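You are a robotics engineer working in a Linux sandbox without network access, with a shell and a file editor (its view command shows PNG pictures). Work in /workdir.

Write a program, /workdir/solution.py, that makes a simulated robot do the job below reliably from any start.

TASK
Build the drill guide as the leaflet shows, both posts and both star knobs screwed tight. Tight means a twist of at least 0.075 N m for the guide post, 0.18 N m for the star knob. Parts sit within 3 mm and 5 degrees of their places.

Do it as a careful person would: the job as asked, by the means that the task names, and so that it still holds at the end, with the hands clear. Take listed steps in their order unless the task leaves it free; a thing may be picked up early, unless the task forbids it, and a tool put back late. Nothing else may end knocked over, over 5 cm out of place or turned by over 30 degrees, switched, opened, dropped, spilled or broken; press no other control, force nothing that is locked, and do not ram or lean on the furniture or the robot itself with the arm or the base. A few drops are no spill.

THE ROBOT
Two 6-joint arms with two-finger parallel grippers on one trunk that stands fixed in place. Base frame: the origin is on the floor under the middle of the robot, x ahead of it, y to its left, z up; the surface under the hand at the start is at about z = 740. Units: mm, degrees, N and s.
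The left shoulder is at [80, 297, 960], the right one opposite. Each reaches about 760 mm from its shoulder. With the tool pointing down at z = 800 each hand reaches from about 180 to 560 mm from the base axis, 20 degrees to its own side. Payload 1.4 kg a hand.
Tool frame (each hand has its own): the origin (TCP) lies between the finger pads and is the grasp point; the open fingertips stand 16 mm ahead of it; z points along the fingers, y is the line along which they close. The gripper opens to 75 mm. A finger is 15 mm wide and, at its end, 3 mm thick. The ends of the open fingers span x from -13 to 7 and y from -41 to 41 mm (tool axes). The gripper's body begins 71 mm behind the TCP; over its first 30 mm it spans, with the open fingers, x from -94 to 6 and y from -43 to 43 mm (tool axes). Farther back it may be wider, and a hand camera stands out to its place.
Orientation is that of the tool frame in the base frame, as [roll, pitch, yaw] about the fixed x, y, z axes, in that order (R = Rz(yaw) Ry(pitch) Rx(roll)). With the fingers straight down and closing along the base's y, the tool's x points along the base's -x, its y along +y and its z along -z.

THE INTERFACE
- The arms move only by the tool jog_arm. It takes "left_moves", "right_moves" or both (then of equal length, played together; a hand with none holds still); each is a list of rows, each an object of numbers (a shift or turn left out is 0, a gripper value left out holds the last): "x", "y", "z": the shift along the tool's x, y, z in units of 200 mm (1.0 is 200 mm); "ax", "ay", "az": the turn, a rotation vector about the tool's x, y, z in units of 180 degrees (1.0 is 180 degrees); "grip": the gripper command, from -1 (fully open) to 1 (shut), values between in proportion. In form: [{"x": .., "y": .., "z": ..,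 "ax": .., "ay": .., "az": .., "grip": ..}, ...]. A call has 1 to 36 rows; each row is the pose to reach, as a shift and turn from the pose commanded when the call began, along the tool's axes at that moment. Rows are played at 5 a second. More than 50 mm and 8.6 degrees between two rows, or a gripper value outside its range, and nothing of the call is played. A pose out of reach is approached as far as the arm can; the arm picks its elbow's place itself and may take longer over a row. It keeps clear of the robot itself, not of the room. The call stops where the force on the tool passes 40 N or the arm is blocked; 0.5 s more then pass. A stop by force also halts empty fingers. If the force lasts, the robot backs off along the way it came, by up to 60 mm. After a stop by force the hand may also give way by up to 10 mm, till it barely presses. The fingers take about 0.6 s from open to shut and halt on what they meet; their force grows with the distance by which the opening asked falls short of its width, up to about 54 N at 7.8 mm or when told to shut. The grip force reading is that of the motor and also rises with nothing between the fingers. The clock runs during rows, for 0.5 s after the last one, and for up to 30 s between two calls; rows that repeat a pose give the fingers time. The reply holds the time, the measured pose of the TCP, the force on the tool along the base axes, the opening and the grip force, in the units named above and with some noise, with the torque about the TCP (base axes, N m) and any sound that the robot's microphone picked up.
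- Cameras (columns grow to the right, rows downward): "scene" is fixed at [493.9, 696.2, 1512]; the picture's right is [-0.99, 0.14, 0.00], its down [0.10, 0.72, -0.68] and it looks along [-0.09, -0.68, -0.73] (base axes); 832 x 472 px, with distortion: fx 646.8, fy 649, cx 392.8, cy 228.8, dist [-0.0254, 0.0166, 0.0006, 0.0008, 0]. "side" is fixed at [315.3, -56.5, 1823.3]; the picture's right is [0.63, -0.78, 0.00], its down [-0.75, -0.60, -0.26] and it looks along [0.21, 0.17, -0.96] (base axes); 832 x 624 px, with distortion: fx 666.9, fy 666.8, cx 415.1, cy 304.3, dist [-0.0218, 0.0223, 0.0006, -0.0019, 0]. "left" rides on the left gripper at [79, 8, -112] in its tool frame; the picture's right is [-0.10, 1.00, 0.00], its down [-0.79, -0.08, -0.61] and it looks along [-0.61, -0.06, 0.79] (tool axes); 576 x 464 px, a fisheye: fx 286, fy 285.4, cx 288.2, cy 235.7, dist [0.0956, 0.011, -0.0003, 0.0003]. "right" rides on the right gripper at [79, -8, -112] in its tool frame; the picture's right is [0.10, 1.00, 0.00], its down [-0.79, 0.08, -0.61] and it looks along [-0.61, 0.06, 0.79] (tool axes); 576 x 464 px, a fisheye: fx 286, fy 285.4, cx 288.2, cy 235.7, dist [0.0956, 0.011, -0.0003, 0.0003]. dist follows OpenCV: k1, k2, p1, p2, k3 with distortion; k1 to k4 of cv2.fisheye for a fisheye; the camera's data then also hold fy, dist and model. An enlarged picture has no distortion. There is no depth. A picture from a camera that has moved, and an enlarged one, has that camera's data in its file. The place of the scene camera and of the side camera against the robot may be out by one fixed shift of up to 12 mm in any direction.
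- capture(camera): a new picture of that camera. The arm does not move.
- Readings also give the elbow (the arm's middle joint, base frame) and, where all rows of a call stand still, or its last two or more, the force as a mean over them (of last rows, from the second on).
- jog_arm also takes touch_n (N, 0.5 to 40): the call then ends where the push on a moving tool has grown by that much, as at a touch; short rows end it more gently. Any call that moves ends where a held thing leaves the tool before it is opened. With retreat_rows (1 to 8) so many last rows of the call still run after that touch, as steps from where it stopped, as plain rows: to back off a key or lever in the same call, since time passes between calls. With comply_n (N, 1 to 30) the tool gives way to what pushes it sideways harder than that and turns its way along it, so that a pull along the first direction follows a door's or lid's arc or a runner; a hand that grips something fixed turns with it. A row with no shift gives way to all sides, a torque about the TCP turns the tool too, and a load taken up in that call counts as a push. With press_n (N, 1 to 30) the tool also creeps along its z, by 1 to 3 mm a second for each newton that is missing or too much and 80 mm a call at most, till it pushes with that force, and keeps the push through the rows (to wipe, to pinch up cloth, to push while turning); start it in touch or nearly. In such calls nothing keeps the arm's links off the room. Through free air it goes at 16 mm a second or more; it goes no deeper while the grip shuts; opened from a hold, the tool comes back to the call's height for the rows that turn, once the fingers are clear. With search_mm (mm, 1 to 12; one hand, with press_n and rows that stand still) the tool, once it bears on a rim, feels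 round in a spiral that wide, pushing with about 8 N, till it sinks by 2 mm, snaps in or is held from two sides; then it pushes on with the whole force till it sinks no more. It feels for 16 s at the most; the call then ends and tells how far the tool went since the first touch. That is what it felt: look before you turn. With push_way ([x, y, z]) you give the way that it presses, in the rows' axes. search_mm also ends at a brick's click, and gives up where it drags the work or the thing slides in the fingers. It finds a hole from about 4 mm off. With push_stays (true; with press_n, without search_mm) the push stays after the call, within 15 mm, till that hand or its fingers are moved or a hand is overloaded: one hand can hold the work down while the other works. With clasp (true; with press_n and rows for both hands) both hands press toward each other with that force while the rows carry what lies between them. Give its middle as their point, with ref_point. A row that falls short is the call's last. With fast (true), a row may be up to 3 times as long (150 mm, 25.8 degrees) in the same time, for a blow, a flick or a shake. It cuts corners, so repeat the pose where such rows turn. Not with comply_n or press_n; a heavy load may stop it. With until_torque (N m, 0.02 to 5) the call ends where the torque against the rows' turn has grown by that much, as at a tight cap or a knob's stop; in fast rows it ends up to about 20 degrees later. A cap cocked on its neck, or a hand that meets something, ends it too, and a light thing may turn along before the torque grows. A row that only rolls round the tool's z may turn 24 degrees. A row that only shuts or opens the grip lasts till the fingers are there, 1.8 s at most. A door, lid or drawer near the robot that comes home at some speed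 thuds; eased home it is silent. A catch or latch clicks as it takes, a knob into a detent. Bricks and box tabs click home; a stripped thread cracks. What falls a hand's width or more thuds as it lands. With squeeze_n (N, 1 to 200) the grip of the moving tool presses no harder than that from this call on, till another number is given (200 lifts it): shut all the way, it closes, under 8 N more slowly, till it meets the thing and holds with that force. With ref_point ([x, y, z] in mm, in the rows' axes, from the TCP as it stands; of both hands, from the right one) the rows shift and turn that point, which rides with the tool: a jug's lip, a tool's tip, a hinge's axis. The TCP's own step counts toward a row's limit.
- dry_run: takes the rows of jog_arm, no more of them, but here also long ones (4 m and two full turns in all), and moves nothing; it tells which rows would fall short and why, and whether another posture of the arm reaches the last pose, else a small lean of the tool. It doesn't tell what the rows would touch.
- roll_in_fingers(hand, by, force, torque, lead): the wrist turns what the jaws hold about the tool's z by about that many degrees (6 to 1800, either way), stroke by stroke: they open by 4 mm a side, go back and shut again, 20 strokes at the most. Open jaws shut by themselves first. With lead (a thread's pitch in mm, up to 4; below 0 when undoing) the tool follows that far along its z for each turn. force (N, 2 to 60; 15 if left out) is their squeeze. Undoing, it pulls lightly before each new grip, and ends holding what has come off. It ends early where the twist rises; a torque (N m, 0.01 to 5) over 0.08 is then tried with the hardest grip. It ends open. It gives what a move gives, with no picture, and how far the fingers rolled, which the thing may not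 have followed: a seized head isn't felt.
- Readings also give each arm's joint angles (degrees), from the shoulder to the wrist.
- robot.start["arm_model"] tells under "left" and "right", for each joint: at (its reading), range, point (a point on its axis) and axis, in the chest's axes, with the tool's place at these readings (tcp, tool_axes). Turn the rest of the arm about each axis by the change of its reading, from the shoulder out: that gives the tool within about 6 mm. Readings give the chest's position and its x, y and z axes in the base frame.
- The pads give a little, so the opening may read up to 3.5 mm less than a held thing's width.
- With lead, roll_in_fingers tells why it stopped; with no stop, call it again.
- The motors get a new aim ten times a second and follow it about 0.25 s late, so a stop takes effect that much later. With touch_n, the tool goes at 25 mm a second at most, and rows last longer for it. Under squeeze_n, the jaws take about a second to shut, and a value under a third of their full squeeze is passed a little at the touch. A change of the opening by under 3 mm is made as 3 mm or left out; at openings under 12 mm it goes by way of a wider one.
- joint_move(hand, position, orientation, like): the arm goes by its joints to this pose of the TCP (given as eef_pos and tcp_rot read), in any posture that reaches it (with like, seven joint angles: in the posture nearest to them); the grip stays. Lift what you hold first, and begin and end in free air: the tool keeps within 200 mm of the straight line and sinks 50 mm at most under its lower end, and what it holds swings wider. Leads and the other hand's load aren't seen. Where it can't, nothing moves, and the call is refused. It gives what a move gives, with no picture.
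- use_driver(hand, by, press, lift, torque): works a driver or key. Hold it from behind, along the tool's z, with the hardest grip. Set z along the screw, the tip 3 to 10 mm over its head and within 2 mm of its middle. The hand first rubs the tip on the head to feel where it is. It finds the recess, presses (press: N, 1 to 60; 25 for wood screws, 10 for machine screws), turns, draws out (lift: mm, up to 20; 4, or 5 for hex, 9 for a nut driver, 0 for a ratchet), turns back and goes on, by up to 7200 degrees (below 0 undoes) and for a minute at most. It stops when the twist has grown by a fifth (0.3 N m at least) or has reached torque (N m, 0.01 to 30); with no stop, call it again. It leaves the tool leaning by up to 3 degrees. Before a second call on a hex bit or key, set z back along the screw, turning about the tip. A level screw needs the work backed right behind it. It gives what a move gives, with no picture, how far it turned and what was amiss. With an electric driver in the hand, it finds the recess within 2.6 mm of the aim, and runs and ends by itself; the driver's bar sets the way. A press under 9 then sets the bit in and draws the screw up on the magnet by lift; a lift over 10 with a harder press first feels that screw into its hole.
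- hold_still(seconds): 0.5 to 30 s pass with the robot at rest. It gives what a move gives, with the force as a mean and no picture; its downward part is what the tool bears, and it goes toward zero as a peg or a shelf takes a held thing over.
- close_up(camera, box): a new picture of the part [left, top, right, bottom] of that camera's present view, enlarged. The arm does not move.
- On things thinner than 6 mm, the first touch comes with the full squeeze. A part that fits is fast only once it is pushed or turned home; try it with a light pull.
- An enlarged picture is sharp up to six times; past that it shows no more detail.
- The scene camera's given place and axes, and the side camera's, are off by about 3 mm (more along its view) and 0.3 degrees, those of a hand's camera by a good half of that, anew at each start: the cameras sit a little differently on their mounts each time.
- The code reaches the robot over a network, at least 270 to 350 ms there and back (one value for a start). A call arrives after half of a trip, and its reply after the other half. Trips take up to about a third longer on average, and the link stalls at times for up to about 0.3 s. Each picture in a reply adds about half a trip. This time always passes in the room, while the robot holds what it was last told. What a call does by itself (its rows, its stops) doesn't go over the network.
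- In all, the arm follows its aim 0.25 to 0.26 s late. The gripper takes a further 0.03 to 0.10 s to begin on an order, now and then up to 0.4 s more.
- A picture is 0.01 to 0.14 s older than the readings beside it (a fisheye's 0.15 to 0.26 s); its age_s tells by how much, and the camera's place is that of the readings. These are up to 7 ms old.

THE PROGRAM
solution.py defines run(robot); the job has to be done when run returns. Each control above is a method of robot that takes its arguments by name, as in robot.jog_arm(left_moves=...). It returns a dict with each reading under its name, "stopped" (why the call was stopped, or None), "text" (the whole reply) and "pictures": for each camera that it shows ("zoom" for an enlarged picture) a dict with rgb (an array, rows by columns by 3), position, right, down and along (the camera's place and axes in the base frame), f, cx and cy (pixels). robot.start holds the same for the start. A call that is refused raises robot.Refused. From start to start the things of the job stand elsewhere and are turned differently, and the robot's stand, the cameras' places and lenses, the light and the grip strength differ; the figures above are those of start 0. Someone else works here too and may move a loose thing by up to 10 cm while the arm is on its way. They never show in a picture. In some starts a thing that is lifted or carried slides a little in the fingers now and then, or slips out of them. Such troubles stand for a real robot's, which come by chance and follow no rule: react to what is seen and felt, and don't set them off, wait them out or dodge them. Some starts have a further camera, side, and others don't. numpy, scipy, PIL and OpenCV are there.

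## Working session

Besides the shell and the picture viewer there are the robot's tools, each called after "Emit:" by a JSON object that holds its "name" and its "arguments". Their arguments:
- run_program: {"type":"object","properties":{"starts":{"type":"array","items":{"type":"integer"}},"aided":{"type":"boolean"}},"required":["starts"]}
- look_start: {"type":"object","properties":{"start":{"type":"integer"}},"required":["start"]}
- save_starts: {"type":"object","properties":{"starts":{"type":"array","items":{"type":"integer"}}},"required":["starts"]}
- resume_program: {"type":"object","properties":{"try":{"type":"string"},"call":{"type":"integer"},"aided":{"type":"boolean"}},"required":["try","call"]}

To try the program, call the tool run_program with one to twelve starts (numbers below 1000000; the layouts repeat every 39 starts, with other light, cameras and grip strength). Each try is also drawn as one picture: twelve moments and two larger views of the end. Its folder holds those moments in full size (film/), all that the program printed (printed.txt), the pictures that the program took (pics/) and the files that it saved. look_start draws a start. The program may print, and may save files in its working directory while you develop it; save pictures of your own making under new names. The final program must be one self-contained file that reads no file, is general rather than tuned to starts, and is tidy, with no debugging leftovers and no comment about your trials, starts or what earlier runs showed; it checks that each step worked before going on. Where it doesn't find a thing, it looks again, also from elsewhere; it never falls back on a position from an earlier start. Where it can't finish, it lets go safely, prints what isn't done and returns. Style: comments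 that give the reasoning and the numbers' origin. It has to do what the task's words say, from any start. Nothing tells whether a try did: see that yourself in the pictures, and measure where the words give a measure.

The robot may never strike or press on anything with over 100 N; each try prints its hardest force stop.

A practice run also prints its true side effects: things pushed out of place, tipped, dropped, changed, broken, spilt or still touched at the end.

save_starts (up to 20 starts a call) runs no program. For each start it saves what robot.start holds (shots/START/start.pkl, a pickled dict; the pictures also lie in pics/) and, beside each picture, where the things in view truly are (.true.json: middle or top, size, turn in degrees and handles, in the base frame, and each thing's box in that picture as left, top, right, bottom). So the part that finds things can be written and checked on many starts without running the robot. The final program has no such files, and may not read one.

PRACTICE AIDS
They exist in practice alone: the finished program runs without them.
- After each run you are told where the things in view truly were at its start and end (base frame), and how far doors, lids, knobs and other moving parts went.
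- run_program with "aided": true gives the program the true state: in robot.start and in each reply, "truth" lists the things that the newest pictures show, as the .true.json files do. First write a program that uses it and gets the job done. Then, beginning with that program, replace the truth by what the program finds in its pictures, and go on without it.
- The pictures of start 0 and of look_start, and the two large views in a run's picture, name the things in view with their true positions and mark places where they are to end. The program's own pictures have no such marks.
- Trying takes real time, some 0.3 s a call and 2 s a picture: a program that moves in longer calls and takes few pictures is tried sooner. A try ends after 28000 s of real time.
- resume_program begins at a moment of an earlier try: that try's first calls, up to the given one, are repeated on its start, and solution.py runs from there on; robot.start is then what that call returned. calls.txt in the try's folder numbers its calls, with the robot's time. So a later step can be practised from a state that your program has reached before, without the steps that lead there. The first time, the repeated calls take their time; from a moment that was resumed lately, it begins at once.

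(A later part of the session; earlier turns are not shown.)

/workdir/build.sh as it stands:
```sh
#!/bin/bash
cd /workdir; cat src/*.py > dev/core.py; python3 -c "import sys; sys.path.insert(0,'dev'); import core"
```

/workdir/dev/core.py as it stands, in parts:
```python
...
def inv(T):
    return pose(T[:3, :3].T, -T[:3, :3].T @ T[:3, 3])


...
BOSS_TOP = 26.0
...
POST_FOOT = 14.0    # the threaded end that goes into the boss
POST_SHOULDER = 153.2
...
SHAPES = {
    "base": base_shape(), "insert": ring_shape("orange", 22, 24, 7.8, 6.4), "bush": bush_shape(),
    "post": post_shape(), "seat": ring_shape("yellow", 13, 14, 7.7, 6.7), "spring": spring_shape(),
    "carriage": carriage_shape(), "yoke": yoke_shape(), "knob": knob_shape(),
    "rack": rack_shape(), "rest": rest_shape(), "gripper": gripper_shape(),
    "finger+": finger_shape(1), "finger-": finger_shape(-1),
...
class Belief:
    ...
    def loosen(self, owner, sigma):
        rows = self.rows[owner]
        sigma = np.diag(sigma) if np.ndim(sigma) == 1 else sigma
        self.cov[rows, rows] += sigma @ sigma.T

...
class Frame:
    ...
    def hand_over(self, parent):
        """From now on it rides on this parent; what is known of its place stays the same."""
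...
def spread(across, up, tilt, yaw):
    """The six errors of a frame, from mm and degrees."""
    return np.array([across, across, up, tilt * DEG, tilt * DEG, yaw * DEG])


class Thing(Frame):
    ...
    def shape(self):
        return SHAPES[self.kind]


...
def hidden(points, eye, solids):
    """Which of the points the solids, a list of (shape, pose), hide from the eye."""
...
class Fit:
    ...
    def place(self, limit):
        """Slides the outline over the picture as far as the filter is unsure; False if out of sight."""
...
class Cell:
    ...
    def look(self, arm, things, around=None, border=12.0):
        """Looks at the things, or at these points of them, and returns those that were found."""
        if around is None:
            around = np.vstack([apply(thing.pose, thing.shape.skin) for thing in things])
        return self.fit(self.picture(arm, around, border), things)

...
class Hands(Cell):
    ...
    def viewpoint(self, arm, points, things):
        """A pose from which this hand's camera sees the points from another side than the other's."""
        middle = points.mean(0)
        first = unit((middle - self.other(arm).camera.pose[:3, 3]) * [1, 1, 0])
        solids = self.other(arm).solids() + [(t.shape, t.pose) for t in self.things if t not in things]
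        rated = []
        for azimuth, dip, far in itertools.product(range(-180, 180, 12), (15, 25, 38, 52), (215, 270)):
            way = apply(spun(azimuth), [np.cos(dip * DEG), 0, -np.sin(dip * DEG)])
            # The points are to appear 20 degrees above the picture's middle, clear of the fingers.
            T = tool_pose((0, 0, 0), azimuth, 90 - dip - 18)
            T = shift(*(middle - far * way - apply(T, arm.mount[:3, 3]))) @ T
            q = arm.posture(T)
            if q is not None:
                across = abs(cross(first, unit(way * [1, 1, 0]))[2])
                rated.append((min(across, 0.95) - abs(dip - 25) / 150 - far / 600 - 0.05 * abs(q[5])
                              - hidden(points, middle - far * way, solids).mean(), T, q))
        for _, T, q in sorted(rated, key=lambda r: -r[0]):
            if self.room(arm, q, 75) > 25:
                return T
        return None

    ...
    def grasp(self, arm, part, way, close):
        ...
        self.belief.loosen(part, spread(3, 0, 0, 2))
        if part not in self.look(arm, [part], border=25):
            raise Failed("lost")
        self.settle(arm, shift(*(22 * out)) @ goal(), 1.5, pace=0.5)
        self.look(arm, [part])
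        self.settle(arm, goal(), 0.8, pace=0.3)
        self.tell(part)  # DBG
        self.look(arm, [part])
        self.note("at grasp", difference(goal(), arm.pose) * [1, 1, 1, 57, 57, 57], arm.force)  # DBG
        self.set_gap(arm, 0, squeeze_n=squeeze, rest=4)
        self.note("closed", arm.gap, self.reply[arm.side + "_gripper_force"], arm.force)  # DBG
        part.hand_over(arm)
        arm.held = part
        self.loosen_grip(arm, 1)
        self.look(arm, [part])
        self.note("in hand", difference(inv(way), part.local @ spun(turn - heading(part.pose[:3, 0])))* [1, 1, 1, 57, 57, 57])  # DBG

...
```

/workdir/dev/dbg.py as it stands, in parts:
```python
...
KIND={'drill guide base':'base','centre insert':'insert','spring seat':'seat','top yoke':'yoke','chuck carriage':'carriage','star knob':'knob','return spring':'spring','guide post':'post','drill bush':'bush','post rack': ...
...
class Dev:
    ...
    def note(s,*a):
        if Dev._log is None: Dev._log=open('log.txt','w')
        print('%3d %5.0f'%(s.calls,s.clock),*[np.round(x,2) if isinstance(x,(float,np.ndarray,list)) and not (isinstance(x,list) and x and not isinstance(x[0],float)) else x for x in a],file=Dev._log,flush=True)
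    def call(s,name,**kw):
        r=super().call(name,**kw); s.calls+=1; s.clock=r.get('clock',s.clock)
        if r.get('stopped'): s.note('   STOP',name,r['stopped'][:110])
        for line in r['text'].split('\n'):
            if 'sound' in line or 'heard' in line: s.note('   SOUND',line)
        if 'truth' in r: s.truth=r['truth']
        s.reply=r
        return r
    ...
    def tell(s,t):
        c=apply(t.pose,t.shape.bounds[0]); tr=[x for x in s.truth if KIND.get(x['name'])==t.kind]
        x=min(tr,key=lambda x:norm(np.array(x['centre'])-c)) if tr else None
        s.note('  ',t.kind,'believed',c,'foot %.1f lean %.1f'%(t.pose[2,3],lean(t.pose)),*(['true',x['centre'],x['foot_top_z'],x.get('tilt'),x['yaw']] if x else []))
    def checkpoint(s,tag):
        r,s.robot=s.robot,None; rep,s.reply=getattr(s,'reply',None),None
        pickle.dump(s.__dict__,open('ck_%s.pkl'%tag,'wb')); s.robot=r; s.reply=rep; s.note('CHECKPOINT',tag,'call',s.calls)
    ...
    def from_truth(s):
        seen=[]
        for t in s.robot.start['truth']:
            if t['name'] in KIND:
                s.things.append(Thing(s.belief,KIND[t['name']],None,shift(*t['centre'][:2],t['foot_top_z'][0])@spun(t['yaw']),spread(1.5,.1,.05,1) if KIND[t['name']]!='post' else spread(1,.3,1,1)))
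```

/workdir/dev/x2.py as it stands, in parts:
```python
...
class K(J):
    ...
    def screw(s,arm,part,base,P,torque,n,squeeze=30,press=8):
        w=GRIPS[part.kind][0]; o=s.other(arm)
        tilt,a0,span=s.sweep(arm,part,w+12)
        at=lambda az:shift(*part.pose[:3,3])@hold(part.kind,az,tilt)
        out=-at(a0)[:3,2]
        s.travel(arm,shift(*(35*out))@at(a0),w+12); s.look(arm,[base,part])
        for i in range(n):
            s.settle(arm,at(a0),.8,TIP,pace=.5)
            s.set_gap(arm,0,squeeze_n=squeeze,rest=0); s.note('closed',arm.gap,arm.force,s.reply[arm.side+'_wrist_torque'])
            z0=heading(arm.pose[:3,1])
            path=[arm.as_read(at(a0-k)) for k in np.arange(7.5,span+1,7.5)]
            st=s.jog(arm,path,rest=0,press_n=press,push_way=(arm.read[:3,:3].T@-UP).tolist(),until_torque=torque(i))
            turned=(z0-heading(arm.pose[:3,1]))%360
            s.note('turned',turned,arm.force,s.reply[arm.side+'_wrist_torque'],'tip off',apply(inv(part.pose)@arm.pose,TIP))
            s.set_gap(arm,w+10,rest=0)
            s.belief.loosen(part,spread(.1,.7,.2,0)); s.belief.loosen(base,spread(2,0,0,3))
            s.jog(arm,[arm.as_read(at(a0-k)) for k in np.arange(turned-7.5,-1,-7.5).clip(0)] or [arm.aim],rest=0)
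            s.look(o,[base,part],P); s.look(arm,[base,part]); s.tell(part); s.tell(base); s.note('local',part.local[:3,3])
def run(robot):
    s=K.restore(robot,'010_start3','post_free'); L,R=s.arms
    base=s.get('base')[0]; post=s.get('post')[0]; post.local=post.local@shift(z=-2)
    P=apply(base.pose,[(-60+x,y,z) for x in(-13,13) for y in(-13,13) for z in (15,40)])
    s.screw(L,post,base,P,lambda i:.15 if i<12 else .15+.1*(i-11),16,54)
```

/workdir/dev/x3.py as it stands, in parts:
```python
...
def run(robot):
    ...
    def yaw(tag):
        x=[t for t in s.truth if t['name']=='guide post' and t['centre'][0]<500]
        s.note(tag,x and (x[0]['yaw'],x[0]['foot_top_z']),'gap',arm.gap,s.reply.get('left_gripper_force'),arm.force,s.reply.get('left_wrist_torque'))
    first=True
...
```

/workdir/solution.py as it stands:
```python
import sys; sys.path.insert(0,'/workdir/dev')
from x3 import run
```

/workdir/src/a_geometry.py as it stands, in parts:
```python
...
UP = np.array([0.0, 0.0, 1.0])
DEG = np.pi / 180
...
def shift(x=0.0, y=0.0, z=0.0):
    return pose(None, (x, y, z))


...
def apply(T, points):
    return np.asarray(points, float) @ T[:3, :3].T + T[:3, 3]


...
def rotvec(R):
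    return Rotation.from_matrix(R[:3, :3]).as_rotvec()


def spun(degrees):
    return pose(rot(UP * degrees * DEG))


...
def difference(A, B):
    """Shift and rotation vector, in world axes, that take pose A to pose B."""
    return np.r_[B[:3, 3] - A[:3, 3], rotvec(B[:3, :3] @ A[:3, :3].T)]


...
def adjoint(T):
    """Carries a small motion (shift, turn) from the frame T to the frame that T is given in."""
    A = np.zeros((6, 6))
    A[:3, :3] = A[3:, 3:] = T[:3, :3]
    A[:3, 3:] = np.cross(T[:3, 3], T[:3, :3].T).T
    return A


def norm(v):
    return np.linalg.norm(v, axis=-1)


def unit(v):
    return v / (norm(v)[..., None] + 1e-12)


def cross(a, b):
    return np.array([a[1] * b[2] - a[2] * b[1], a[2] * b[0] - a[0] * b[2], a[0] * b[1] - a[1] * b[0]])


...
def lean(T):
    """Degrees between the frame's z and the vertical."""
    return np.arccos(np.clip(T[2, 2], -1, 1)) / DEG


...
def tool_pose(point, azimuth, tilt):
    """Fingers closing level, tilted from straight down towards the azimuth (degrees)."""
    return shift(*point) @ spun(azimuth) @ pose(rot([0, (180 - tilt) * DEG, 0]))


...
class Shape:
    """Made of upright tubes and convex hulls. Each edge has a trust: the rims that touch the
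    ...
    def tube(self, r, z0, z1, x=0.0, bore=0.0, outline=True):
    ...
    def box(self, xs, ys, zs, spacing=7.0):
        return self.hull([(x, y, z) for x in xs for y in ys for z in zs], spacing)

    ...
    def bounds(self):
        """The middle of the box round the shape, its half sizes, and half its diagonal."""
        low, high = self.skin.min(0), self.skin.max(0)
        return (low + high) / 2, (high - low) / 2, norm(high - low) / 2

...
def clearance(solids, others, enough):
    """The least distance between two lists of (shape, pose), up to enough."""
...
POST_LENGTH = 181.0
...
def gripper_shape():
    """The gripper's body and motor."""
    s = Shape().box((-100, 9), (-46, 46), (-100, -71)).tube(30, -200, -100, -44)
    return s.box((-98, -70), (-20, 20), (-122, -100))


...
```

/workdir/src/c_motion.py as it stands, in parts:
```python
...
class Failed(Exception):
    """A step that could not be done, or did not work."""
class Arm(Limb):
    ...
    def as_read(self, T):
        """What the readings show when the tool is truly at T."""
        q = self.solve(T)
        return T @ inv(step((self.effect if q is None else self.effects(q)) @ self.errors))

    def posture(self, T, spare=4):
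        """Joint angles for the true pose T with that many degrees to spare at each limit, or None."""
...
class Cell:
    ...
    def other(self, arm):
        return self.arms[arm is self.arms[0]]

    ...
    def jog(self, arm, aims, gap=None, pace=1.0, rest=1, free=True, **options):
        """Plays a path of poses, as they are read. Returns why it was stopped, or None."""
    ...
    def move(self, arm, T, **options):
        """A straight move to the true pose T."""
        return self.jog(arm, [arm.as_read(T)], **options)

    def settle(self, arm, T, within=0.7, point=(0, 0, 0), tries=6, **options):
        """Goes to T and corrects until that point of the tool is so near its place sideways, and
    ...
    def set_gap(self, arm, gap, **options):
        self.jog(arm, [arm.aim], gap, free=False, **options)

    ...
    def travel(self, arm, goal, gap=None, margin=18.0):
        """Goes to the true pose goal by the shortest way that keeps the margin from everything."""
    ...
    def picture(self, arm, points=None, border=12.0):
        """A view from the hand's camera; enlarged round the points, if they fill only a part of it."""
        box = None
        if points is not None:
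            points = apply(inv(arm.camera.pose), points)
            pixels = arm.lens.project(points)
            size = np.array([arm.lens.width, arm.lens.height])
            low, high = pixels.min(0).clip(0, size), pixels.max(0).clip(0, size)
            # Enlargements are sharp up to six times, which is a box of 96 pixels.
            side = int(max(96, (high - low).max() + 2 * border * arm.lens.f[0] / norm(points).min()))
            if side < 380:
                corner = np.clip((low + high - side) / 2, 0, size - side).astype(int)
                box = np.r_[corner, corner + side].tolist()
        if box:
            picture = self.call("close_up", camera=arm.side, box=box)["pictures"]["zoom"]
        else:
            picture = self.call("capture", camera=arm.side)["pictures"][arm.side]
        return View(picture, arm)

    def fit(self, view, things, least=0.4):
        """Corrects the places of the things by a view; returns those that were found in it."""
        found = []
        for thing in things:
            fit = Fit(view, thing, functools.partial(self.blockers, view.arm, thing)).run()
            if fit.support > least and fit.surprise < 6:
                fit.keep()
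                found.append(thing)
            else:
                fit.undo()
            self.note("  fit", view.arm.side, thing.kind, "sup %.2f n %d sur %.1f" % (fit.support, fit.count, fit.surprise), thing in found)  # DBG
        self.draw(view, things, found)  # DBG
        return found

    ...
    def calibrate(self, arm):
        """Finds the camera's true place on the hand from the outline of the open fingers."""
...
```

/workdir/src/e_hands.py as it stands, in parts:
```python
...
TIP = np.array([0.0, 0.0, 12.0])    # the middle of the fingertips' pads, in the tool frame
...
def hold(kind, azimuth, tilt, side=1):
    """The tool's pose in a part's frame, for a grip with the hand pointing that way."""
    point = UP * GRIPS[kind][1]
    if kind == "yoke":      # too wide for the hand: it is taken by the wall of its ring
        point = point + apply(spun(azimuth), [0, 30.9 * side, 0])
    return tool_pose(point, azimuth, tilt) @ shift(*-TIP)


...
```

```bash
cd /workdir && grep -v -E "fit.*True" runs/014_start3/log.txt | sed -E 's/believed.*true/true/;s/np.float64//g' | cut -c1-150
```

```text
120   171 travel left 1 5 [411.38  75.44 911.55] [3.42 3.87]
123   178 --- 0 0 8 54
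123   178 start (-45.0, [757.0, 938.0]) gap 24.2 0.0 [ 0.6 -0.4  0.6] [0.02 0.03 0.01]
124   179 closed (-44.0, [757.0, 938.0]) gap 11.0 52.9 [-2.64  0.87 -0.17] [0.16 0.03 0.  ]
125   182 turned (-134.0, [756.0, 937.0]) gap 11.0 53.0 [ 2.7 -2.6 10.7] [-0.13  0.06  0.04]
126   184 opened (-134.0, [756.0, 937.0]) gap 22.0 0.0 [ 1.23 -1.04  0.96] [ 0.01 -0.02 -0.02]
127   187 back (-47.0, [757.0, 938.0]) gap 22.0 0.1 [ 3.6 -2.5  8. ] [ 0.09  0.   -0.08]
128   187 look (-47.0, [757.0, 938.0]) gap 22.0 None [ 3.6 -2.5  8. ] None
134   195 --- 0 0 0 54
134   195 start (-46.0, [757.0, 938.0]) gap 22.0 0.1 [-5.9  2.3 -0.6] [-0.02  0.    0.1 ]
135   196 closed (-46.0, [757.0, 938.0]) gap 11.0 52.6 [ 1.71 -1.25  1.75] [ 0.17  0.17 -0.05]
136   200 turned (-135.0, [756.0, 937.0]) gap 11.0 52.9 [ 5.1 -6.4  4.9] [0.28 0.28 0.08]
137   201 opened (-136.0, [756.0, 937.0]) gap 22.0 0.0 [ 1.07 -2.    1.81] [-0.01  0.09  0.03]
138   204 back (-123.0, [756.0, 937.0]) gap 22.0 0.0 [ 6.1 -4.   0.4] [-0.03  0.07  0.  ]
139   204 look (-123.0, [756.0, 937.0]) gap 22.0 None [ 6.1 -4.   0.4] None
141   207 --- 0 25 8 54
141   207 start (-123.0, [756.0, 937.0]) gap 22.0 0.0 [ 3.2 -2.7  0.4] [ 0.01 -0.01 -0.01]
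142   208 closed (-123.0, [756.0, 937.0]) gap 11.0 52.4 [-1.47  0.34 -0.07] [0.1  0.11 0.02]
143   212 turned (148.0, [756.0, 937.0]) gap 11.0 53.1 [ 3.7 -4.7 11.6] [-0.04  0.35  0.01]
144   213 opened (148.0, [756.0, 937.0]) gap 22.0 0.0 [ 0.48 -0.51  2.7 ] [-0.01  0.06  0.03]
145   216 back (148.0, [756.0, 937.0]) gap 22.0 0.1 [ 5.1 -3.6  0.7] [-0.01  0.02 -0.01]
146   216 look (148.0, [756.0, 937.0]) gap 22.0 None [ 5.1 -3.6  0.7] None
148   219 --- 0 25 0 20
148   219 start (148.0, [756.0, 937.0]) gap 22.0 0.1 [ 2.8 -2.4 -0.2] [ 0.06 -0.01  0.  ]
149   221 closed (148.0, [756.0, 937.0]) gap 11.2 21.6 [ 2.3  -1.12  1.09] [ 0.09  0.14 -0.02]
150   224 turned (60.0, [756.0, 937.0]) gap 11.2 21.4 [-0.8 -0.8  0.5] [0.08 0.02 0.06]
151   226 opened (60.0, [756.0, 937.0]) gap 22.4 0.0 [-2.8   1.78 -0.54] [-0.01  0.01  0.04]
152   229 back (60.0, [756.0, 937.0]) gap 22.4 0.0 [ 3.1 -2.8  0.4] [-0.02  0.07 -0.03]
153   229 look (60.0, [756.0, 937.0]) gap 22.4 None [ 3.1 -2.8  0.4] None
154   232 --- 30 20 8 30
154   232 start (60.0, [756.0, 937.0]) gap 22.4 0.1 [ 1.5 -2.2 -0.3] [-0.01  0.   -0.04]
155   234 closed (60.0, [756.0, 937.0]) gap 11.2 24.9 [ 1.42 -1.01  0.22] [0.09 0.22 0.05]
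156   238 turned (-28.0, [755.0, 936.0]) gap 11.2 32.1 [-6.   1.6  9.4] [0.21 0.   0.09]
157   240 opened (-28.0, [755.0, 936.0]) gap 22.4 0.1 [-0.48  0.35 -0.11] [ 0.   -0.03 -0.01]
158   243 back (-28.0, [755.0, 936.0]) gap 22.4 0.0 [-0.5  2.4  0.7] [ 0.02  0.03 -0.02]
159   243 look (-28.0, [755.0, 936.0]) gap 22.4 None [-0.5  2.4  0.7] None
161   246 --- 30 20 0 30
161   246 start (-28.0, [755.0, 936.0]) gap 22.4 0.1 [-0.8  0.9 -0.2] [-0.01 -0.01  0.01]
162   248 closed (-28.0, [755.0, 936.0]) gap 11.4 31.6 [-0.34  0.22  0.01] [ 0.05 -0.07 -0.01]
163   252 turned (-117.0, [755.0, 936.0]) gap 11.4 31.7 [-5.4  0.1  0.1] [-0.03 -0.12  0.06]
164   253 opened (-117.0, [755.0, 936.0]) gap 22.4 0.0 [ 2.06 -1.62 -1.2 ] [0.06 0.   0.02]
165   256 back (-117.0, [755.0, 936.0]) gap 22.4 0.0 [-2.8  4.5 -0.9] [-0.03  0.02 -0.03]
166   256 look (-117.0, [755.0, 936.0]) gap 22.4 None [-2.8  4.5 -0.9] None
```

```bash
cd /workdir && python3 - <<'EOF'
s=open('src/a_geometry.py').read()
s=s.replace('''    s = Shape().box((-100, 9), (-46, 46), (-100, -71)).tube(30, -200, -100, -44)
''','''    s = Shape().box((-100, 9), (-46, 46), (-100, -71)).tube(30, -200, -100, -44)
    s.box((-100, 6), (-30, 30), (-71, -59))     # the fingers' racks
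''')
open('src/a_geometry.py','w').write(s)
s=open('src/e_hands.py').read()
s=s.replace('''    if kind == "yoke":''','''    if kind == "post":      # as low as leaves 13 mm between its top and the gripper
        point = UP * (POST_LENGTH - 46 / np.cos(tilt * DEG) - TIP[2] * np.cos(tilt * DEG))
    if kind == "yoke":''')
open('src/e_hands.py','w').write(s)
s=open('dev/x2.py').read()
s=s.replace("lambda i:.15 if i<12 else .15+.1*(i-11),16,54","lambda i:.12 if i<10 else .12+.1*(i-9),17,54")
s=s.replace("s.look(o,[base,part],P); s.look(arm,[base,part]); s.tell(part); s.tell(base); s.note('local',part.local[:3,3])","s.look(o,[base,part],P); s.tell(part); s.tell(base); s.note('local',part.local[:3,3])\n            if i==9: s.checkpoint('tight')")
s=s.replace("s.note('closed',arm.gap,arm.force,s.reply[arm.side+'_wrist_torque'])","t0=s.reply[arm.side+'_wrist_torque']").replace("s.note('turned',turned,","s.note('turned',turned,t0,")
open('dev/x2.py','w').write(s)
EOF
./build.sh; sed -i 's/from x3/from x2/' solution.py
```

```text
(no output)
```

Emit:
{"name": "resume_program", "arguments": {"try": "010_start3", "call": 120, "aided": true}}

```text
start 3: the program ran to its end; ended at 422 s after 108 calls; force stops 0; side effects: none; picture: runs/015_start3/film.png
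truly, at the start (base frame, mm): drill guide base middle [407.0, 15.0, 753.0], turned -94.0 degrees; centre insert middle [412.0, 142.0, 752.0], turned -91.0 degrees; drill bush middle [569.0, 140.0, 770.0], turned -104.0 degrees; spring seat middle [356.0, 151.0, 747.0], turned -74.0 degrees; return spring middle [307.0, 223.0, 767.0], turned -107.0 degrees; spring seat middle [393.0, 231.0, 747.0], turned -125.0 degrees; return spring middle [341.0, 305.0, 767.0], turned -84.0 degrees; chuck carriage middle [610.0, -140.0, 806.0], turned -105.0 degrees; top yoke middle [423.0, -191.0, 748.0], turned -53.0 degrees; guide post middle [599.0, 261.0, 836.0], turned -14.0 degrees; star knob middle [556.0, -301.0, 750.0], turned -27.0 degrees; guide post middle [583.0, 198.0, 836.0], turned -14.0 degrees; star knob middle [408.0, -324.0, 750.0], turned 21.0 degrees; post rack middle [583.0, 198.0, 757.0], turned -104.0 degrees
truly, at the end (base frame, mm): drill guide base middle [406.0, 15.0, 753.0], turned -94.0 degrees; centre insert middle [406.0, 16.0, 757.0], turned -63.0 degrees; drill bush middle [406.0, 16.0, 765.0], turned -13.0 degrees; spring seat middle [356.0, 151.0, 747.0], turned -74.0 degrees; return spring middle [307.0, 223.0, 767.0], turned -107.0 degrees; spring seat middle [393.0, 231.0, 747.0], turned -125.0 degrees; return spring middle [341.0, 305.0, 767.0], turned -84.0 degrees; chuck carriage middle [610.0, -140.0, 806.0], turned -105.0 degrees; top yoke middle [423.0, -191.0, 748.0], turned -53.0 degrees; guide post middle [410.0, 75.0, 843.0], turned -44.0 degrees; star knob middle [556.0, -301.0, 750.0], turned -27.0 degrees; guide post middle [583.0, 198.0, 836.0], turned -14.0 degrees; post rack middle [583.0, 198.0, 757.0], turned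 -104.0 degrees; carriage rest middle [610.0, -140.0, 776.0], turned -105.0 degrees; drill guide leaflet middle [805.0, 56.0, 873.0], turned -98.0 degrees
```

```bash
cd /workdir && grep -v -E "fit.*True" runs/015_start3/log.txt | sed -E 's/believed.*true/true/;s/np.float64//g' | cut -c1-150 | tail -n +26
```

```text
159   262 local [-59.88  -0.02  13.68]
162   270 turned 127.28 [-0.1 -0.2  0. ] [-4.8  4.2  5. ] [-0.17 -0.09 -0.01] tip off [  1.38   0.41 121.87]
165   276    post true [411.  75. 843.] [753. 934.] 0 146.0
165   276    base true [407.  15. 753.] [740. 766.] 0 -94.0
165   276 local [-59.88   0.    13.14]
168   284 turned 127.18 [-0.07  0.    0.01] [ 4.5 -2.7 10.6] [-0.04  0.17  0.08] tip off [  1.37   0.73 120.92]
171   290    post true [411.  75. 843.] [752. 933.] 0 17.0
171   290    base true [407.  15. 753.] [740. 766.] 0 -94.0
171   290 local [-59.86  -0.    12.62]
174   297    STOP jog_arm stopped in row 10 (left hand): the torque grew by the amount asked; the commanded pose is now the measured one
174   297 turned 64.95 [0.05 0.03 0.02] [ 1.5 -0.1  2.2] [ 0.01  0.   -0.13] tip off [  0.47   0.   121.76]
177   301    post true [411.  75. 843.] [752. 933.] 0 -43.0
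177   301    base true [406.  15. 753.] [740. 766.] 0 -95.0
177   301 local [-59.84  -0.01  12.55]
182   308    STOP jog_arm stopped in row 3 (left hand): the torque grew by the amount asked; the commanded pose is now the measured one
182   308 turned 4.3 [ 0.02  0.08 -0.03] [ 4.4 -1.8  2.6] [ 0.09  0.17 -0.16] tip off [  0.47   0.51 122.78]
185   310    post true [411.  75. 843.] [752. 933.] 0 -41.0
185   310    base true [406.  15. 753.] [740. 766.] 0 -95.0
185   310 local [-59.83  -0.03  12.56]
185   310 CHECKPOINT tight call 185
188   321    STOP jog_arm stopped in row 15 (left hand): the torque grew by the amount asked; the commanded pose is now the measured one
188   321 turned 102.97 [-0.08  0.    0.03] [-3.8  3.3 -0.8] [-0.14 -0.13 -0.07] tip off [ -0.96   0.46 119.64]
191   326    post true [410.  75. 843.] [752. 933.] 0 -43.0
191   326    base true [406.  15. 753.] [740. 766.] 0 -94.0
191   326 local [-59.81  -0.03  12.49]
194   338 turned 125.68 [-0.06  0.03 -0.02] [ 2.1 -2.1  9.3] [-0.11  0.09  0.28] tip off [ -0.12   0.73 118.44]
197   343    post true [410.  75. 843.] [752. 933.] 0 -44.0
197   343    base true [406.  15. 753.] [740. 766.] 0 -94.0
197   343 local [-59.82  -0.03  12.49]
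201   356 turned 125.88 [ 0.03  0.07 -0.06] [-4.2  2.4  8.9] [-0.24  0.17  0.26] tip off [ -0.31   1.   119.06]
204   362    post true [410.  75. 843.] [752. 933.] 0 -44.0
204   362    base true [406.  15. 753.] [740. 766.] 0 -94.0
204   362 local [-59.81  -0.04  12.55]
207   373 turned 125.48 [-0.06  0.07 -0.02] [-2.6  1.2  7.9] [-0.03  0.    0.28] tip off [ -0.28   1.   118.78]
210   379    post true [410.  75. 843.] [752. 933.] 0 -44.0
210   379    base true [406.  15. 753.] [740. 766.] 0 -94.0
210   379 local [-59.82  -0.03  12.56]
213   388 turned 125.88 [-0.02  0.03 -0.06] [ 3.  -2.6  9.5] [0.02 0.04 0.31] tip off [ -0.47   1.2  118.58]
216   394    post true [410.  75. 843.] [752. 933.] 0 -44.0
216   394    base true [406.  15. 753.] [740. 766.] 0 -94.0
216   394 local [-59.81  -0.03  12.6 ]
219   402 turned 125.59 [-0.04  0.02 -0.05] [-2.1  3.   6.8] [-0.08  0.12  0.22] tip off [ -0.45   1.43 118.67]
222   408    post true [410.  75. 843.] [752. 933.] 0 -44.0
222   408    base true [406.  15. 753.] [740. 766.] 0 -94.0
222   408 local [-59.81  -0.03  12.59]
225   415 turned 125.79 [-0.12 -0.15  0.03] [ 3.4 -3.3 10.5] [0.05 0.04 0.26] tip off [ -0.51   1.84 118.95]
228   421    post true [410.  75. 843.] [752. 933.] 0 -44.0
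228   421    base true [406.  15. 753.] [740. 766.] 0 -94.0
228   421 local [-59.82  -0.03  12.58]
```

```bash
cd /workdir && python3 - <<'EOF'
s=open('src/c_motion.py').read()
s=s.replace('''        box = None
        if points is not None:''','''        # A picture is a little older than the readings, and the arm may still be settling.
        self.belief.loosen(arm, np.r_[np.zeros(len(arm.ERRORS) - 6), spread(0.15, 0.15, 0.03, 0.03)])
        box = None
        if points is not None:''')
s=s.replace("if fit.support > least and fit.surprise < 6:","if fit.support > least and fit.surprise < 7 and fit.count > 20:")
s=s.replace('''            self.note("  fit",''','''            fit.count and self.note("  fit",''')
open('src/c_motion.py','w').write(s)
EOF
cat > src/e_hands.py <<'EOF'


# ---------------------------------------------------------------------------------------------
# Taking parts and putting them in place
# ---------------------------------------------------------------------------------------------

TIP = np.array([0.0, 0.0, 12.0])    # the middle of the fingertips' pads, in the tool frame
TILTS = (0, 10, 20, 28, 36, 44, 52)
ALL_ROUND = range(0, 360, 10)


class Grip:
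    """How a kind of part is held: its width between the pads, how high over its foot the
    fingers end, the squeeze, and the ways that the hand may point in the part's frame."""

    def __init__(self, width, low, squeeze, azimuths=ALL_ROUND):
        self.width, self.low, self.squeeze, self.azimuths = width, low, squeeze, azimuths
        self.opening = min(width + 14, 75)

    def way(self, azimuth, tilt):
        """The tool's pose in the part's frame."""
        c, s = np.cos(tilt * DEG), np.sin(tilt * DEG)
        if self.low is None:    # a post: as low as leaves 13 mm between its top and the gripper
            height = POST_LENGTH - 46 / c - TIP[2] * c
        else:                   # the fingertip's lowest corner is 4 mm beyond TIP and 6 mm aside
            height = self.low + 4 * c + 6 * s
        return tool_pose(UP * height, azimuth, tilt) @ shift(*-TIP)


GRIPS = {
    "insert": Grip(44, 13.5, 25), "bush": Grip(18.8, 22.5, 20), "post": Grip(12, None, 40),
    "seat": Grip(26, 2.5, 20), "spring": Grip(19.4, 14, 15),
    "carriage": Grip(10, 89, 54, range(0, 360, 60)),    # by two flats of its shank
    "yoke": Grip(71.7, 3, 40, [a + b for a in (0, 180) for b in range(-50, 51, 10)]),
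    "knob": Grip(26, 7, 25, range(0, 360, 60)),         # between its lobes
}


class Place:
    """Where a part belongs, in the frame of the base. Coming down, it first meets the work at the
    height level, at each x in mouths; a threaded part stops short of home by thread."""

    def __init__(self, base, kind, x, z, level, mouths=None, under=0.0, thread=0.0):
        self.base, self.kind, self.local, self.thread = base, kind, shift(x, 0, z), thread
        self.entry = level - z - under
        self.mouths = [shift(m, 0, level) for m in mouths or [x]]
        self.turns = (0, 180) if mouths else ALL_ROUND

    @property
    def pose(self):
        return self.base.pose @ self.local

    def watched(self):
        """For each mouth, the corners of the space round it."""
        corners = list(itertools.product((-13, 13), (-13, 13), (-10, 22)))
        return [apply(self.base.pose @ mouth, corners) for mouth in self.mouths]


class Hands(Cell):
    def family(self, thing):
        """The thing, what it stands in, and all else that stands in that."""
        def root(t):
            return root(t.parent) if isinstance(t.parent, Thing) else t

        return [t for t in self.things if root(t) is root(thing)]

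    def ease(self, arm, poses, gap, close):
        """How well the arm can work at all these poses: mm of room, less some for an awkward wrist."""
        postures = [arm.posture(T) for T in poses]
        if any(q is None for q in postures):
            return -np.inf
        room = min(self.room(arm, q, gap, 14, close) for q in postures)
        q = postures[0]
        awkward = 2 * abs(q[5]) + 2 * abs(q[4] - np.pi / 2) + 4 * any(arm.posture(T, 8) is None for T in poses)
        return room - awkward if room > 2 else -np.inf

    def plan(self, part, place):
        """The arm, the tool's pose in the part's frame, and the part's turn in its place."""
        grip, best = GRIPS[part.kind], (-np.inf,)
        near = [part] + [t for t in self.family(part) if t.kind in ("rack", "rest")]
        work = [part] + [t for t in self.family(place.base) if t.kind != "post" or len(place.mouths) == 1]
        heights = (place.entry + 22, max(place.entry - 40, 0) if part.kind in ("seat", "spring") else 0)
        for arm in sorted(self.arms, key=lambda a: norm(a.shoulder - part.pose[:3, 3])):
            for tilt in TILTS:
                @functools.cache
                def putting(azimuth):
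                    T = place.pose @ grip.way(azimuth, tilt)
                    return self.ease(arm, [shift(z=h) @ T for h in heights], grip.opening, work)

                for azimuth in grip.azimuths:
                    T = part.pose @ grip.way(azimuth, tilt)
                    taking = self.ease(arm, [T, shift(z=35) @ T], grip.opening, near)
                    if taking > -np.inf:
                        ease, turn = max((putting((azimuth + turn) % 360), turn) for turn in place.turns)
                        score = min(taking, ease) + 0.3 * max(taking, ease) - tilt / 10
                        if score > best[0]:
                            best = score, arm, grip.way(azimuth, tilt), turn, tilt, azimuth
            if best[0] > -np.inf:
                self.note("plan", part.kind, arm.side, best[0], best[3:])  # DBG
                return best[1:4]
        raise Failed("no hand can bring the %s to its place" % part.kind)

    def viewpoint(self, arm, points, things, keep_off=()):
        """A pose from which this hand's camera sees the points from another side than the other's."""
        middle = points.mean(0)
        first = unit((middle - self.other(arm).camera.pose[:3, 3]) * [1, 1, 0])
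        solids = self.other(arm).solids() + [(t.shape, t.pose) for t in self.things if t not in things]
        rated = []
        for azimuth, dip, far in itertools.product(range(-180, 180, 12), (15, 25, 38, 52), (215, 270)):
            way = apply(spun(azimuth), [np.cos(dip * DEG), 0, -np.sin(dip * DEG)])
            # The points are to appear 20 degrees above the picture's middle, clear of the fingers.
            T = tool_pose((0, 0, 0), azimuth, 90 - dip - 18)
            T = shift(*(middle - far * way - apply(T, arm.mount[:3, 3]))) @ T
            q = arm.posture(T)
            if q is not None:
                across = abs(cross(first, unit(way * [1, 1, 0]))[2])
                rated.append((min(across, 0.95) - abs(dip - 25) / 150 - far / 600 - 0.05 * abs(q[5])
                              - hidden(points, middle - far * way, solids).mean(), T, q))
        for _, T, q in sorted(rated, key=lambda r: -r[0]):
            if self.room(arm, q, 75) > 25 and clearance(arm.solids(q, 75), keep_off, 45) >= 45:
                return T
        return None

    def park(self, arm):
        side = np.sign(arm.shoulder[1])
        T = tool_pose((330, 400 * side, 1030), 20 * side, 10)
        if norm(arm.pose[:3, 3] - T[:3, 3]) > 30:
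            self.travel(arm, T)

    def loosen_grip(self, arm, slide, swing):
        """The held part may have slid (mm) and swung (degrees) in the plane of the pads."""
        back = inv(arm.held.local) @ shift(*TIP)
        self.belief.loosen(arm.held, adjoint(back) * np.r_[slide, 0.15, slide, np.array([0.3, swing, 0.6]) * DEG])

    def grasp(self, arm, part, way):
        """Takes the part with the tool at that pose in the part's frame, and lifts it clear."""
        grip = GRIPS[part.kind]
        # Tall parts are come at along the fingers, as their tops stand in the way from above.
        out = -(part.pose @ way)[:3, 2] if part.kind in ("post", "spring") else UP
        self.travel(arm, shift(*(45 * out)) @ part.pose @ way, grip.opening)
        self.belief.loosen(part, spread(3, 0, 0, 2 * bool(part.shape.period)))
        if part not in self.look(arm, [part], border=25):
            raise Failed("lost")
        self.settle(arm, shift(*(20 * out)) @ part.pose @ way, 1.2, pace=0.5)
        self.look(arm, [part])
        self.settle(arm, part.pose @ way, 0.8, pace=0.3)
        self.look(arm, [part])
        self.tell(part)  # DBG
        self.note("at grasp", difference(part.pose @ way, arm.pose) * [1, 1, 1, 57, 57, 57], arm.force)  # DBG
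        self.set_gap(arm, 0, squeeze_n=grip.squeeze)
        self.note("closed", arm.gap, self.reply[arm.side + "_gripper_force"], arm.force)  # DBG
        part.hand_over(arm)
        arm.held = part
        self.belief.loosen(part, spread(0.8, 0.5, 0.7, 2 * bool(part.shape.period)))
        self.move(arm, shift(*(40 * part.pose[:3, 2])) @ arm.pose, pace=0.3, rest=2)
        self.loosen_grip(arm, 1, 2)
        self.look(arm, [part])
        self.note("lifted", arm.gap, arm.force, difference(inv(way), part.local) * [1, 1, 1, 57, 57, 57])  # DBG
        self.tell(part)  # DBG

    def press(self, arm, force, seconds):
        """Creeps straight down until the hand pushes with that force."""
        self.jog(arm, [arm.aim], rest=int(5 * seconds), press_n=force, push_way=(-arm.read[2, :3]).tolist())

    def put(self, arm, place, turn):
        """Brings the held part over its place, lines it up by both hands' cameras, and lowers it."""
        part, helper = arm.held, self.other(arm)
        guides = [t for t in self.family(place.base) if t.kind in ("base", "insert", "post", "yoke")]
        point = apply(part.local, UP * (place.mouths[0][2, 3] - place.local[2, 3] - place.entry))

        def goal(height):
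            return shift(z=height) @ place.pose @ spun(turn) @ inv(part.local)

        def offset():
            return inv(place.pose @ spun(turn)) @ part.pose

        def watch():
            for eye, points in itertools.product((arm, helper), place.watched()):
                self.look(eye, guides + [part], points, 20)
            tell("seen")  # DBG

        def tell(tag):  # DBG
            self.note("  " + tag, offset()[:3, 3], rotvec(offset()) / DEG, "F", arm.force, "gap", arm.gap)  # DBG

        self.travel(arm, goal(place.entry + 22))
        self.belief.loosen(place.base, spread(1, 0, 0, 0.5))
        self.loosen_grip(arm, 2, 3)
        self.look(arm, guides + [part])
        below = [solid for h in (place.entry, max(place.entry - 100, 0))
                 for solid in arm.solids(arm.posture(goal(h), 0))]
        self.travel(helper, self.viewpoint(helper, np.vstack(place.watched()), guides + [part], below), 75)
        self.look(helper, guides + [part])
        lowest = place.thread
        if part.kind in ("seat", "spring"):
            # The hand can follow only until the top of the post nears the gripper.
            lowest = place.entry
            while self.room(arm, arm.posture(goal(lowest - 2), 0), None, 10, guides) > 6:
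                lowest -= 2
        for attempt in range(6):
            self.settle(arm, goal(place.entry + 5), 1.0, point, pace=0.3)
            watch()
            self.settle(arm, goal(place.entry + 2), 0.5, point, pace=0.3)
            tell("hover")  # DBG
            self.tell(part)  # DBG
            if place.entry < 30:
                self.press(arm, 6, 1 + place.entry / 12)
            else:
                for push in range(3):
                    if not self.move(arm, goal(lowest), pace=0.2, touch_n=7, free=False):
                        break
                    tell("touch")  # DBG
            tell("down")  # DBG
            if offset()[2, 3] < lowest + 3:
                break
            self.belief.loosen(place.base, spread(0.7, 0, 0, 0.5))
            self.loosen_grip(arm, 1, 2)
        self.tell(part)  # DBG
        self.set_gap(arm, GRIPS[part.kind].opening)
        arm.held = None
        part.put(place.base, place.local @ shift(z=place.thread) @ spun(turn), spread(0.3, 1.5, 0.3, 2))
        self.belief.loosen(place.base, spread(1, 0, 0, 0.5))
        out = -arm.pose[:3, 2] if part.kind in ("post", "seat", "spring") else UP
        self.move(arm, shift(*(30 * out)) @ arm.pose, pace=0.3)
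        for eye in self.arms:
            self.look(eye, guides + [part], apply(part.pose, part.shape.skin))
        self.note("released", (inv(place.pose) @ part.pose)[:3, 3], lean(part.local))  # DBG
        self.tell(part)  # DBG

    def sweep(self, arm, part, most=120):
        """For strokes round the part's axis: the tilt, the first azimuth and the length in degrees."""
        grip, best = GRIPS[part.kind], (0, 0, 0, 0)
        for tilt in TILTS:
            postures = [arm.posture(shift(*part.pose[:3, 3]) @ grip.way(a, tilt)) for a in ALL_ROUND]
            free = [q is not None and self.room(arm, q, grip.opening, 6, [part]) > 5 for q in postures]
            for i in np.flatnonzero(free):
                n = 0
                while 10 * n < most and free[i - n - 1]:
                    n += 1
                best = max(best, (10 * n - 0.6 * tilt - 5 * abs(postures[i - n // 2][5]), tilt, 10 * i, 10 * n))
        return best

    def screw(self, part, place, squeeze, needed, extra=0):
        """Turns the part clockwise, stroke by stroke, until the fingers slip on it."""
        grip = GRIPS[part.kind]
        arm = min(self.arms, key=lambda a: norm(a.shoulder - part.pose[:3, 3]))
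        self.park(self.other(arm))
        _, tilt, first, span = self.sweep(arm, part)
        self.note("sweep", arm.side, tilt, first, span)  # DBG

        def way(turned):
            return shift(*part.pose[:3, 3]) @ grip.way(first - turned, tilt)

        def arc(start, end):
            return [arm.as_read(way(a)) for a in np.linspace(start, end, 2 + int(abs(end - start) / 7.6))[1:]]

        out = -way(0)[:3, 2] if part.kind == "post" else UP
        self.travel(arm, shift(*(30 * out)) @ way(0), grip.opening)
        for stroke in range(30):
            self.belief.loosen(place.base, spread(1, 0, 0, 1))
            self.belief.loosen(part, spread(0.05, 0.5, 0.05, 30 * bool(part.shape.period)))
            self.look(arm, [place.base, part])
            self.settle(arm, way(0), 1.0, TIP, pace=0.5)
            self.set_gap(arm, 0, squeeze_n=squeeze, rest=0)
            self.jog(arm, arc(0, span), rest=0, press_n=8, push_way=(-arm.read[2, :3]).tolist())
            twist = self.reply[arm.side + "_wrist_torque"][2]
            self.note("stroke", stroke, twist, arm.force, arm.gap, "left", part.local[2, 3] - place.local[2, 3], self.true(part), self.true(place.base))  # DBG
            self.set_gap(arm, grip.opening, rest=0)
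            if twist > needed:
                extra -= 1
                if extra < 0:
                    break
            self.jog(arm, arc(span, 0), rest=0)
        part.put(place.base, place.local, spread(0.05, 0.1, 0.1, 30 * bool(part.shape.period)))
        out = -arm.pose[:3, 2] if part.kind == "post" else UP
        self.move(arm, shift(*(30 * out)) @ arm.pose, pace=0.3)
EOF
python3 - <<'EOF'
s=open('/workdir/dev/dbg.py').read()
s=s.replace('''    def checkpoint(s,tag):''','''    def true(s,t):
        c=apply(t.pose,t.shape.bounds[0]); tr=[x for x in s.truth if KIND.get(x['name'])==t.kind]
        x=min(tr,key=lambda x:norm(np.array(x['centre'])-c)) if tr else None
        return x and '%s z%d t%s y%d'%([int(v) for v in x['centre'][:2]],x['foot_top_z'][0],x.get('tilt'),x['yaw'])
    def checkpoint(s,tag):''')
s=s.replace('''        for line in r['text'].split('\\n'):
            if 'sound' in line or 'heard' in line: s.note('   SOUND',line)
''','''        for line in r['text'].split('\\n'):
            if name not in('capture','close_up') and not line.startswith(('left','right','chest','clock','stopped')): s.note('   TEXT',line[:150])
''')
s=s.replace('''        seen=[]
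''','')
s=s.replace("""spread(1.5,.1,.05,1) if KIND[t['name']]!='post' else spread(1,.3,1,1)))""","""spread(1.5,.1,.05,1*bool(SHAPES[KIND[t['name']]].period)) if KIND[t['name']]!='post' else spread(1,.3,1,0)))
        g=lambda k:[t for t in s.things if t.kind==k]
        if not g('rest'): s.things.append(Thing(s.belief,'rest',None,shift(z=-14)@g('carriage')[0].pose,spread(1,.1,.05,1)))
        for t in g('post')+g('bush'): t.hand_over(g('rack')[0])
        g('carriage')[0].hand_over(g('rest')[0])""")
open('/workdir/dev/dbg.py','w').write(s)
EOF
cat > dev/x1.py <<'EOF'
from dbg import *
class J(Dev,Hands):
    def get(s,k): return [t for t in s.things if t.kind==k]
    def steps(s,first=0,last=99):
        base=s.get('base')[0]; top=BOSS_TOP-POST_FOOT+POST_LENGTH; sh=BOSS_TOP-POST_FOOT+POST_SHOULDER; X=(-60,60)
        P=[Place(base,'insert',0,5,16),Place(base,'bush',0,9,29)]+[Place(base,'post',x,12,26,thread=4.5) for x in X]+[Place(base,'seat',x,26,top) for x in X]+[Place(base,'spring',x,40,top) for x in X]+[Place(base,'carriage',0,46,top,X,49),Place(base,'yoke',0,sh,top,X)]+[Place(base,'knob',x,sh+16,top,thread=3) for x in X]
        for i,p in enumerate(P):
            if not first<=i<=last: continue
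            part=[t for t in s.get(p.kind) if t.parent is not base][0]
            s.note('=====',i,p.kind)
            for a in s.arms:
                if a is not min(s.arms,key=lambda a:norm(a.shoulder-part.pose[:3,3])): s.park(a)
            arm,way,turn=s.plan(part,p); s.park(s.other(arm)); s.grasp(arm,part,way); s.put(arm,p,turn)
            if p.kind=='post': s.checkpoint('%da'%i); s.screw(part,p,45,.16)
            if p.kind=='knob': s.checkpoint('%da'%i); s.screw(part,p,25,.25)
            s.checkpoint(str(i))
        for a in s.arms: s.park(a)
def run(robot):
    s=J(robot); s.from_truth(); s.note(robot.start['truth'][-3])
    for a in s.arms:
        sg=np.sign(a.shoulder[1]); s.travel(a,tool_pose((400,200*sg,1000),-15*sg,5)); s.calibrate(a)
        s.look(a,s.get('base')+s.get('insert')+s.get('yoke')+s.get('carriage')+s.get('seat'))
    s.steps()
EOF
./build.sh; sed -i 's/from x2/from x1/' solution.py
```

```text
(no output)
```

Emit:
{"name": "run_program", "arguments": {"starts": [3], "aided": true}}

```text
start 3: the program crashed; ended at 935 s after 544 calls; force stops 0; side effects: guide yoke is still touched; picture: runs/016_start3/film.png
truly, at the start (base frame, mm): drill guide base middle [407.0, 15.0, 753.0], turned -94.0 degrees; centre insert middle [412.0, 142.0, 752.0], turned -91.0 degrees; drill bush middle [569.0, 140.0, 770.0], turned -104.0 degrees; spring seat middle [356.0, 151.0, 747.0], turned -74.0 degrees; return spring middle [307.0, 223.0, 767.0], turned -107.0 degrees; spring seat middle [393.0, 231.0, 747.0], turned -125.0 degrees; return spring middle [341.0, 305.0, 767.0], turned -84.0 degrees; chuck carriage middle [610.0, -140.0, 806.0], turned -105.0 degrees; top yoke middle [423.0, -191.0, 748.0],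 turned -53.0 degrees; guide post middle [599.0, 261.0, 836.0], turned -14.0 degrees; star knob middle [556.0, -301.0, 750.0], turned -27.0 degrees; guide post middle [583.0, 198.0, 836.0], turned -14.0 degrees; star knob middle [408.0, -324.0, 750.0], turned 21.0 degrees; post rack middle [583.0, 198.0, 757.0], turned -104.0 degrees
truly, at the end (base frame, mm): drill guide base middle [407.0, 15.0, 753.0], turned -94.0 degrees; centre insert middle [407.0, 15.0, 762.0], turned -85.0 degrees; drill bush middle [410.0, 12.0, 769.0], turned -147.0 degrees; spring seat middle [411.0, 75.0, 773.0], turned -124.0 degrees; return spring middle [412.0, 75.0, 807.0], turned -125.0 degrees; spring seat middle [402.0, -44.0, 773.0], turned -144.0 degrees; return spring middle [402.0, -44.0, 807.0], turned -113.0 degrees; chuck carriage middle [407.0, 16.0, 839.0], turned -94.0 degrees; top yoke middle [406.0, 15.0, 960.0], turned -94.0 degrees; guide post middle [412.0, 75.0, 843.0], turned -40.0 degrees; star knob middle [556.0, -301.0, 750.0], turned -27.0 degrees; guide post middle [402.0, -44.0, 843.0], turned -44.0 degrees; star knob middle [408.0, -324.0, 750.0], turned 21.0 degrees; carriage rest middle [604.0, -142.0, 776.0], turned -104.0 degrees; post rack middle [583.0, 198.0, 757.0], turned -104.0 degrees; drill guide leaflet middle [805.0, 56.0, 873.0], turned -98.0 degrees
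Traceback (most recent call last):
  File "/workdir/dev/x1.py", line 23, in run
    s.steps()
    ~~~~~~~^^
  File "/workdir/dev/x1.py", line 13, in steps
    arm,way,turn=s.plan(part,p); s.park(s.other(arm)); s.grasp(arm,part,way); s.put(arm,p,turn)
                                                                              ~~~~~^^^^^^^^^^^^
  File "/workdir/dev/core.py", line 1283, in put
    self.travel(helper, self.viewpoint(helper, np.vstack(place.watched()), guides + [part], below), 75)
    ~~~~~~~~~~~^^^^^^^^^^^^^^^^^^^^^^^^^^^^^^^^^^^^^^^^^^^^^^^^^^^^^^^^^^^^^^^^^^^^^^^^^^^^^^^^^^^^^^^^
  File "/workdir/dev/core.py", line 978, in travel
    end = arm.posture(goal, 2)
  File "/workdir/dev/core.py", line 872, in posture
    q = self.solve(self.as_read(T))
                   ~~~~~~~~~~~~^^^
  File "/workdir/dev/core.py", line 867, in as_read
    q = self.solve(T)
  File "/workdir/dev/core.py", line 625, in solve
    motion = goal @ inv(self.tool)
             ~~~~~^~~~~~~~~~~~~~~~
ValueError: matmul: Input operand 0 does not have enough dimensions (has 0, gufunc core with signature (n?,k),(k,m?)->(n?,m?) requires 1)
```

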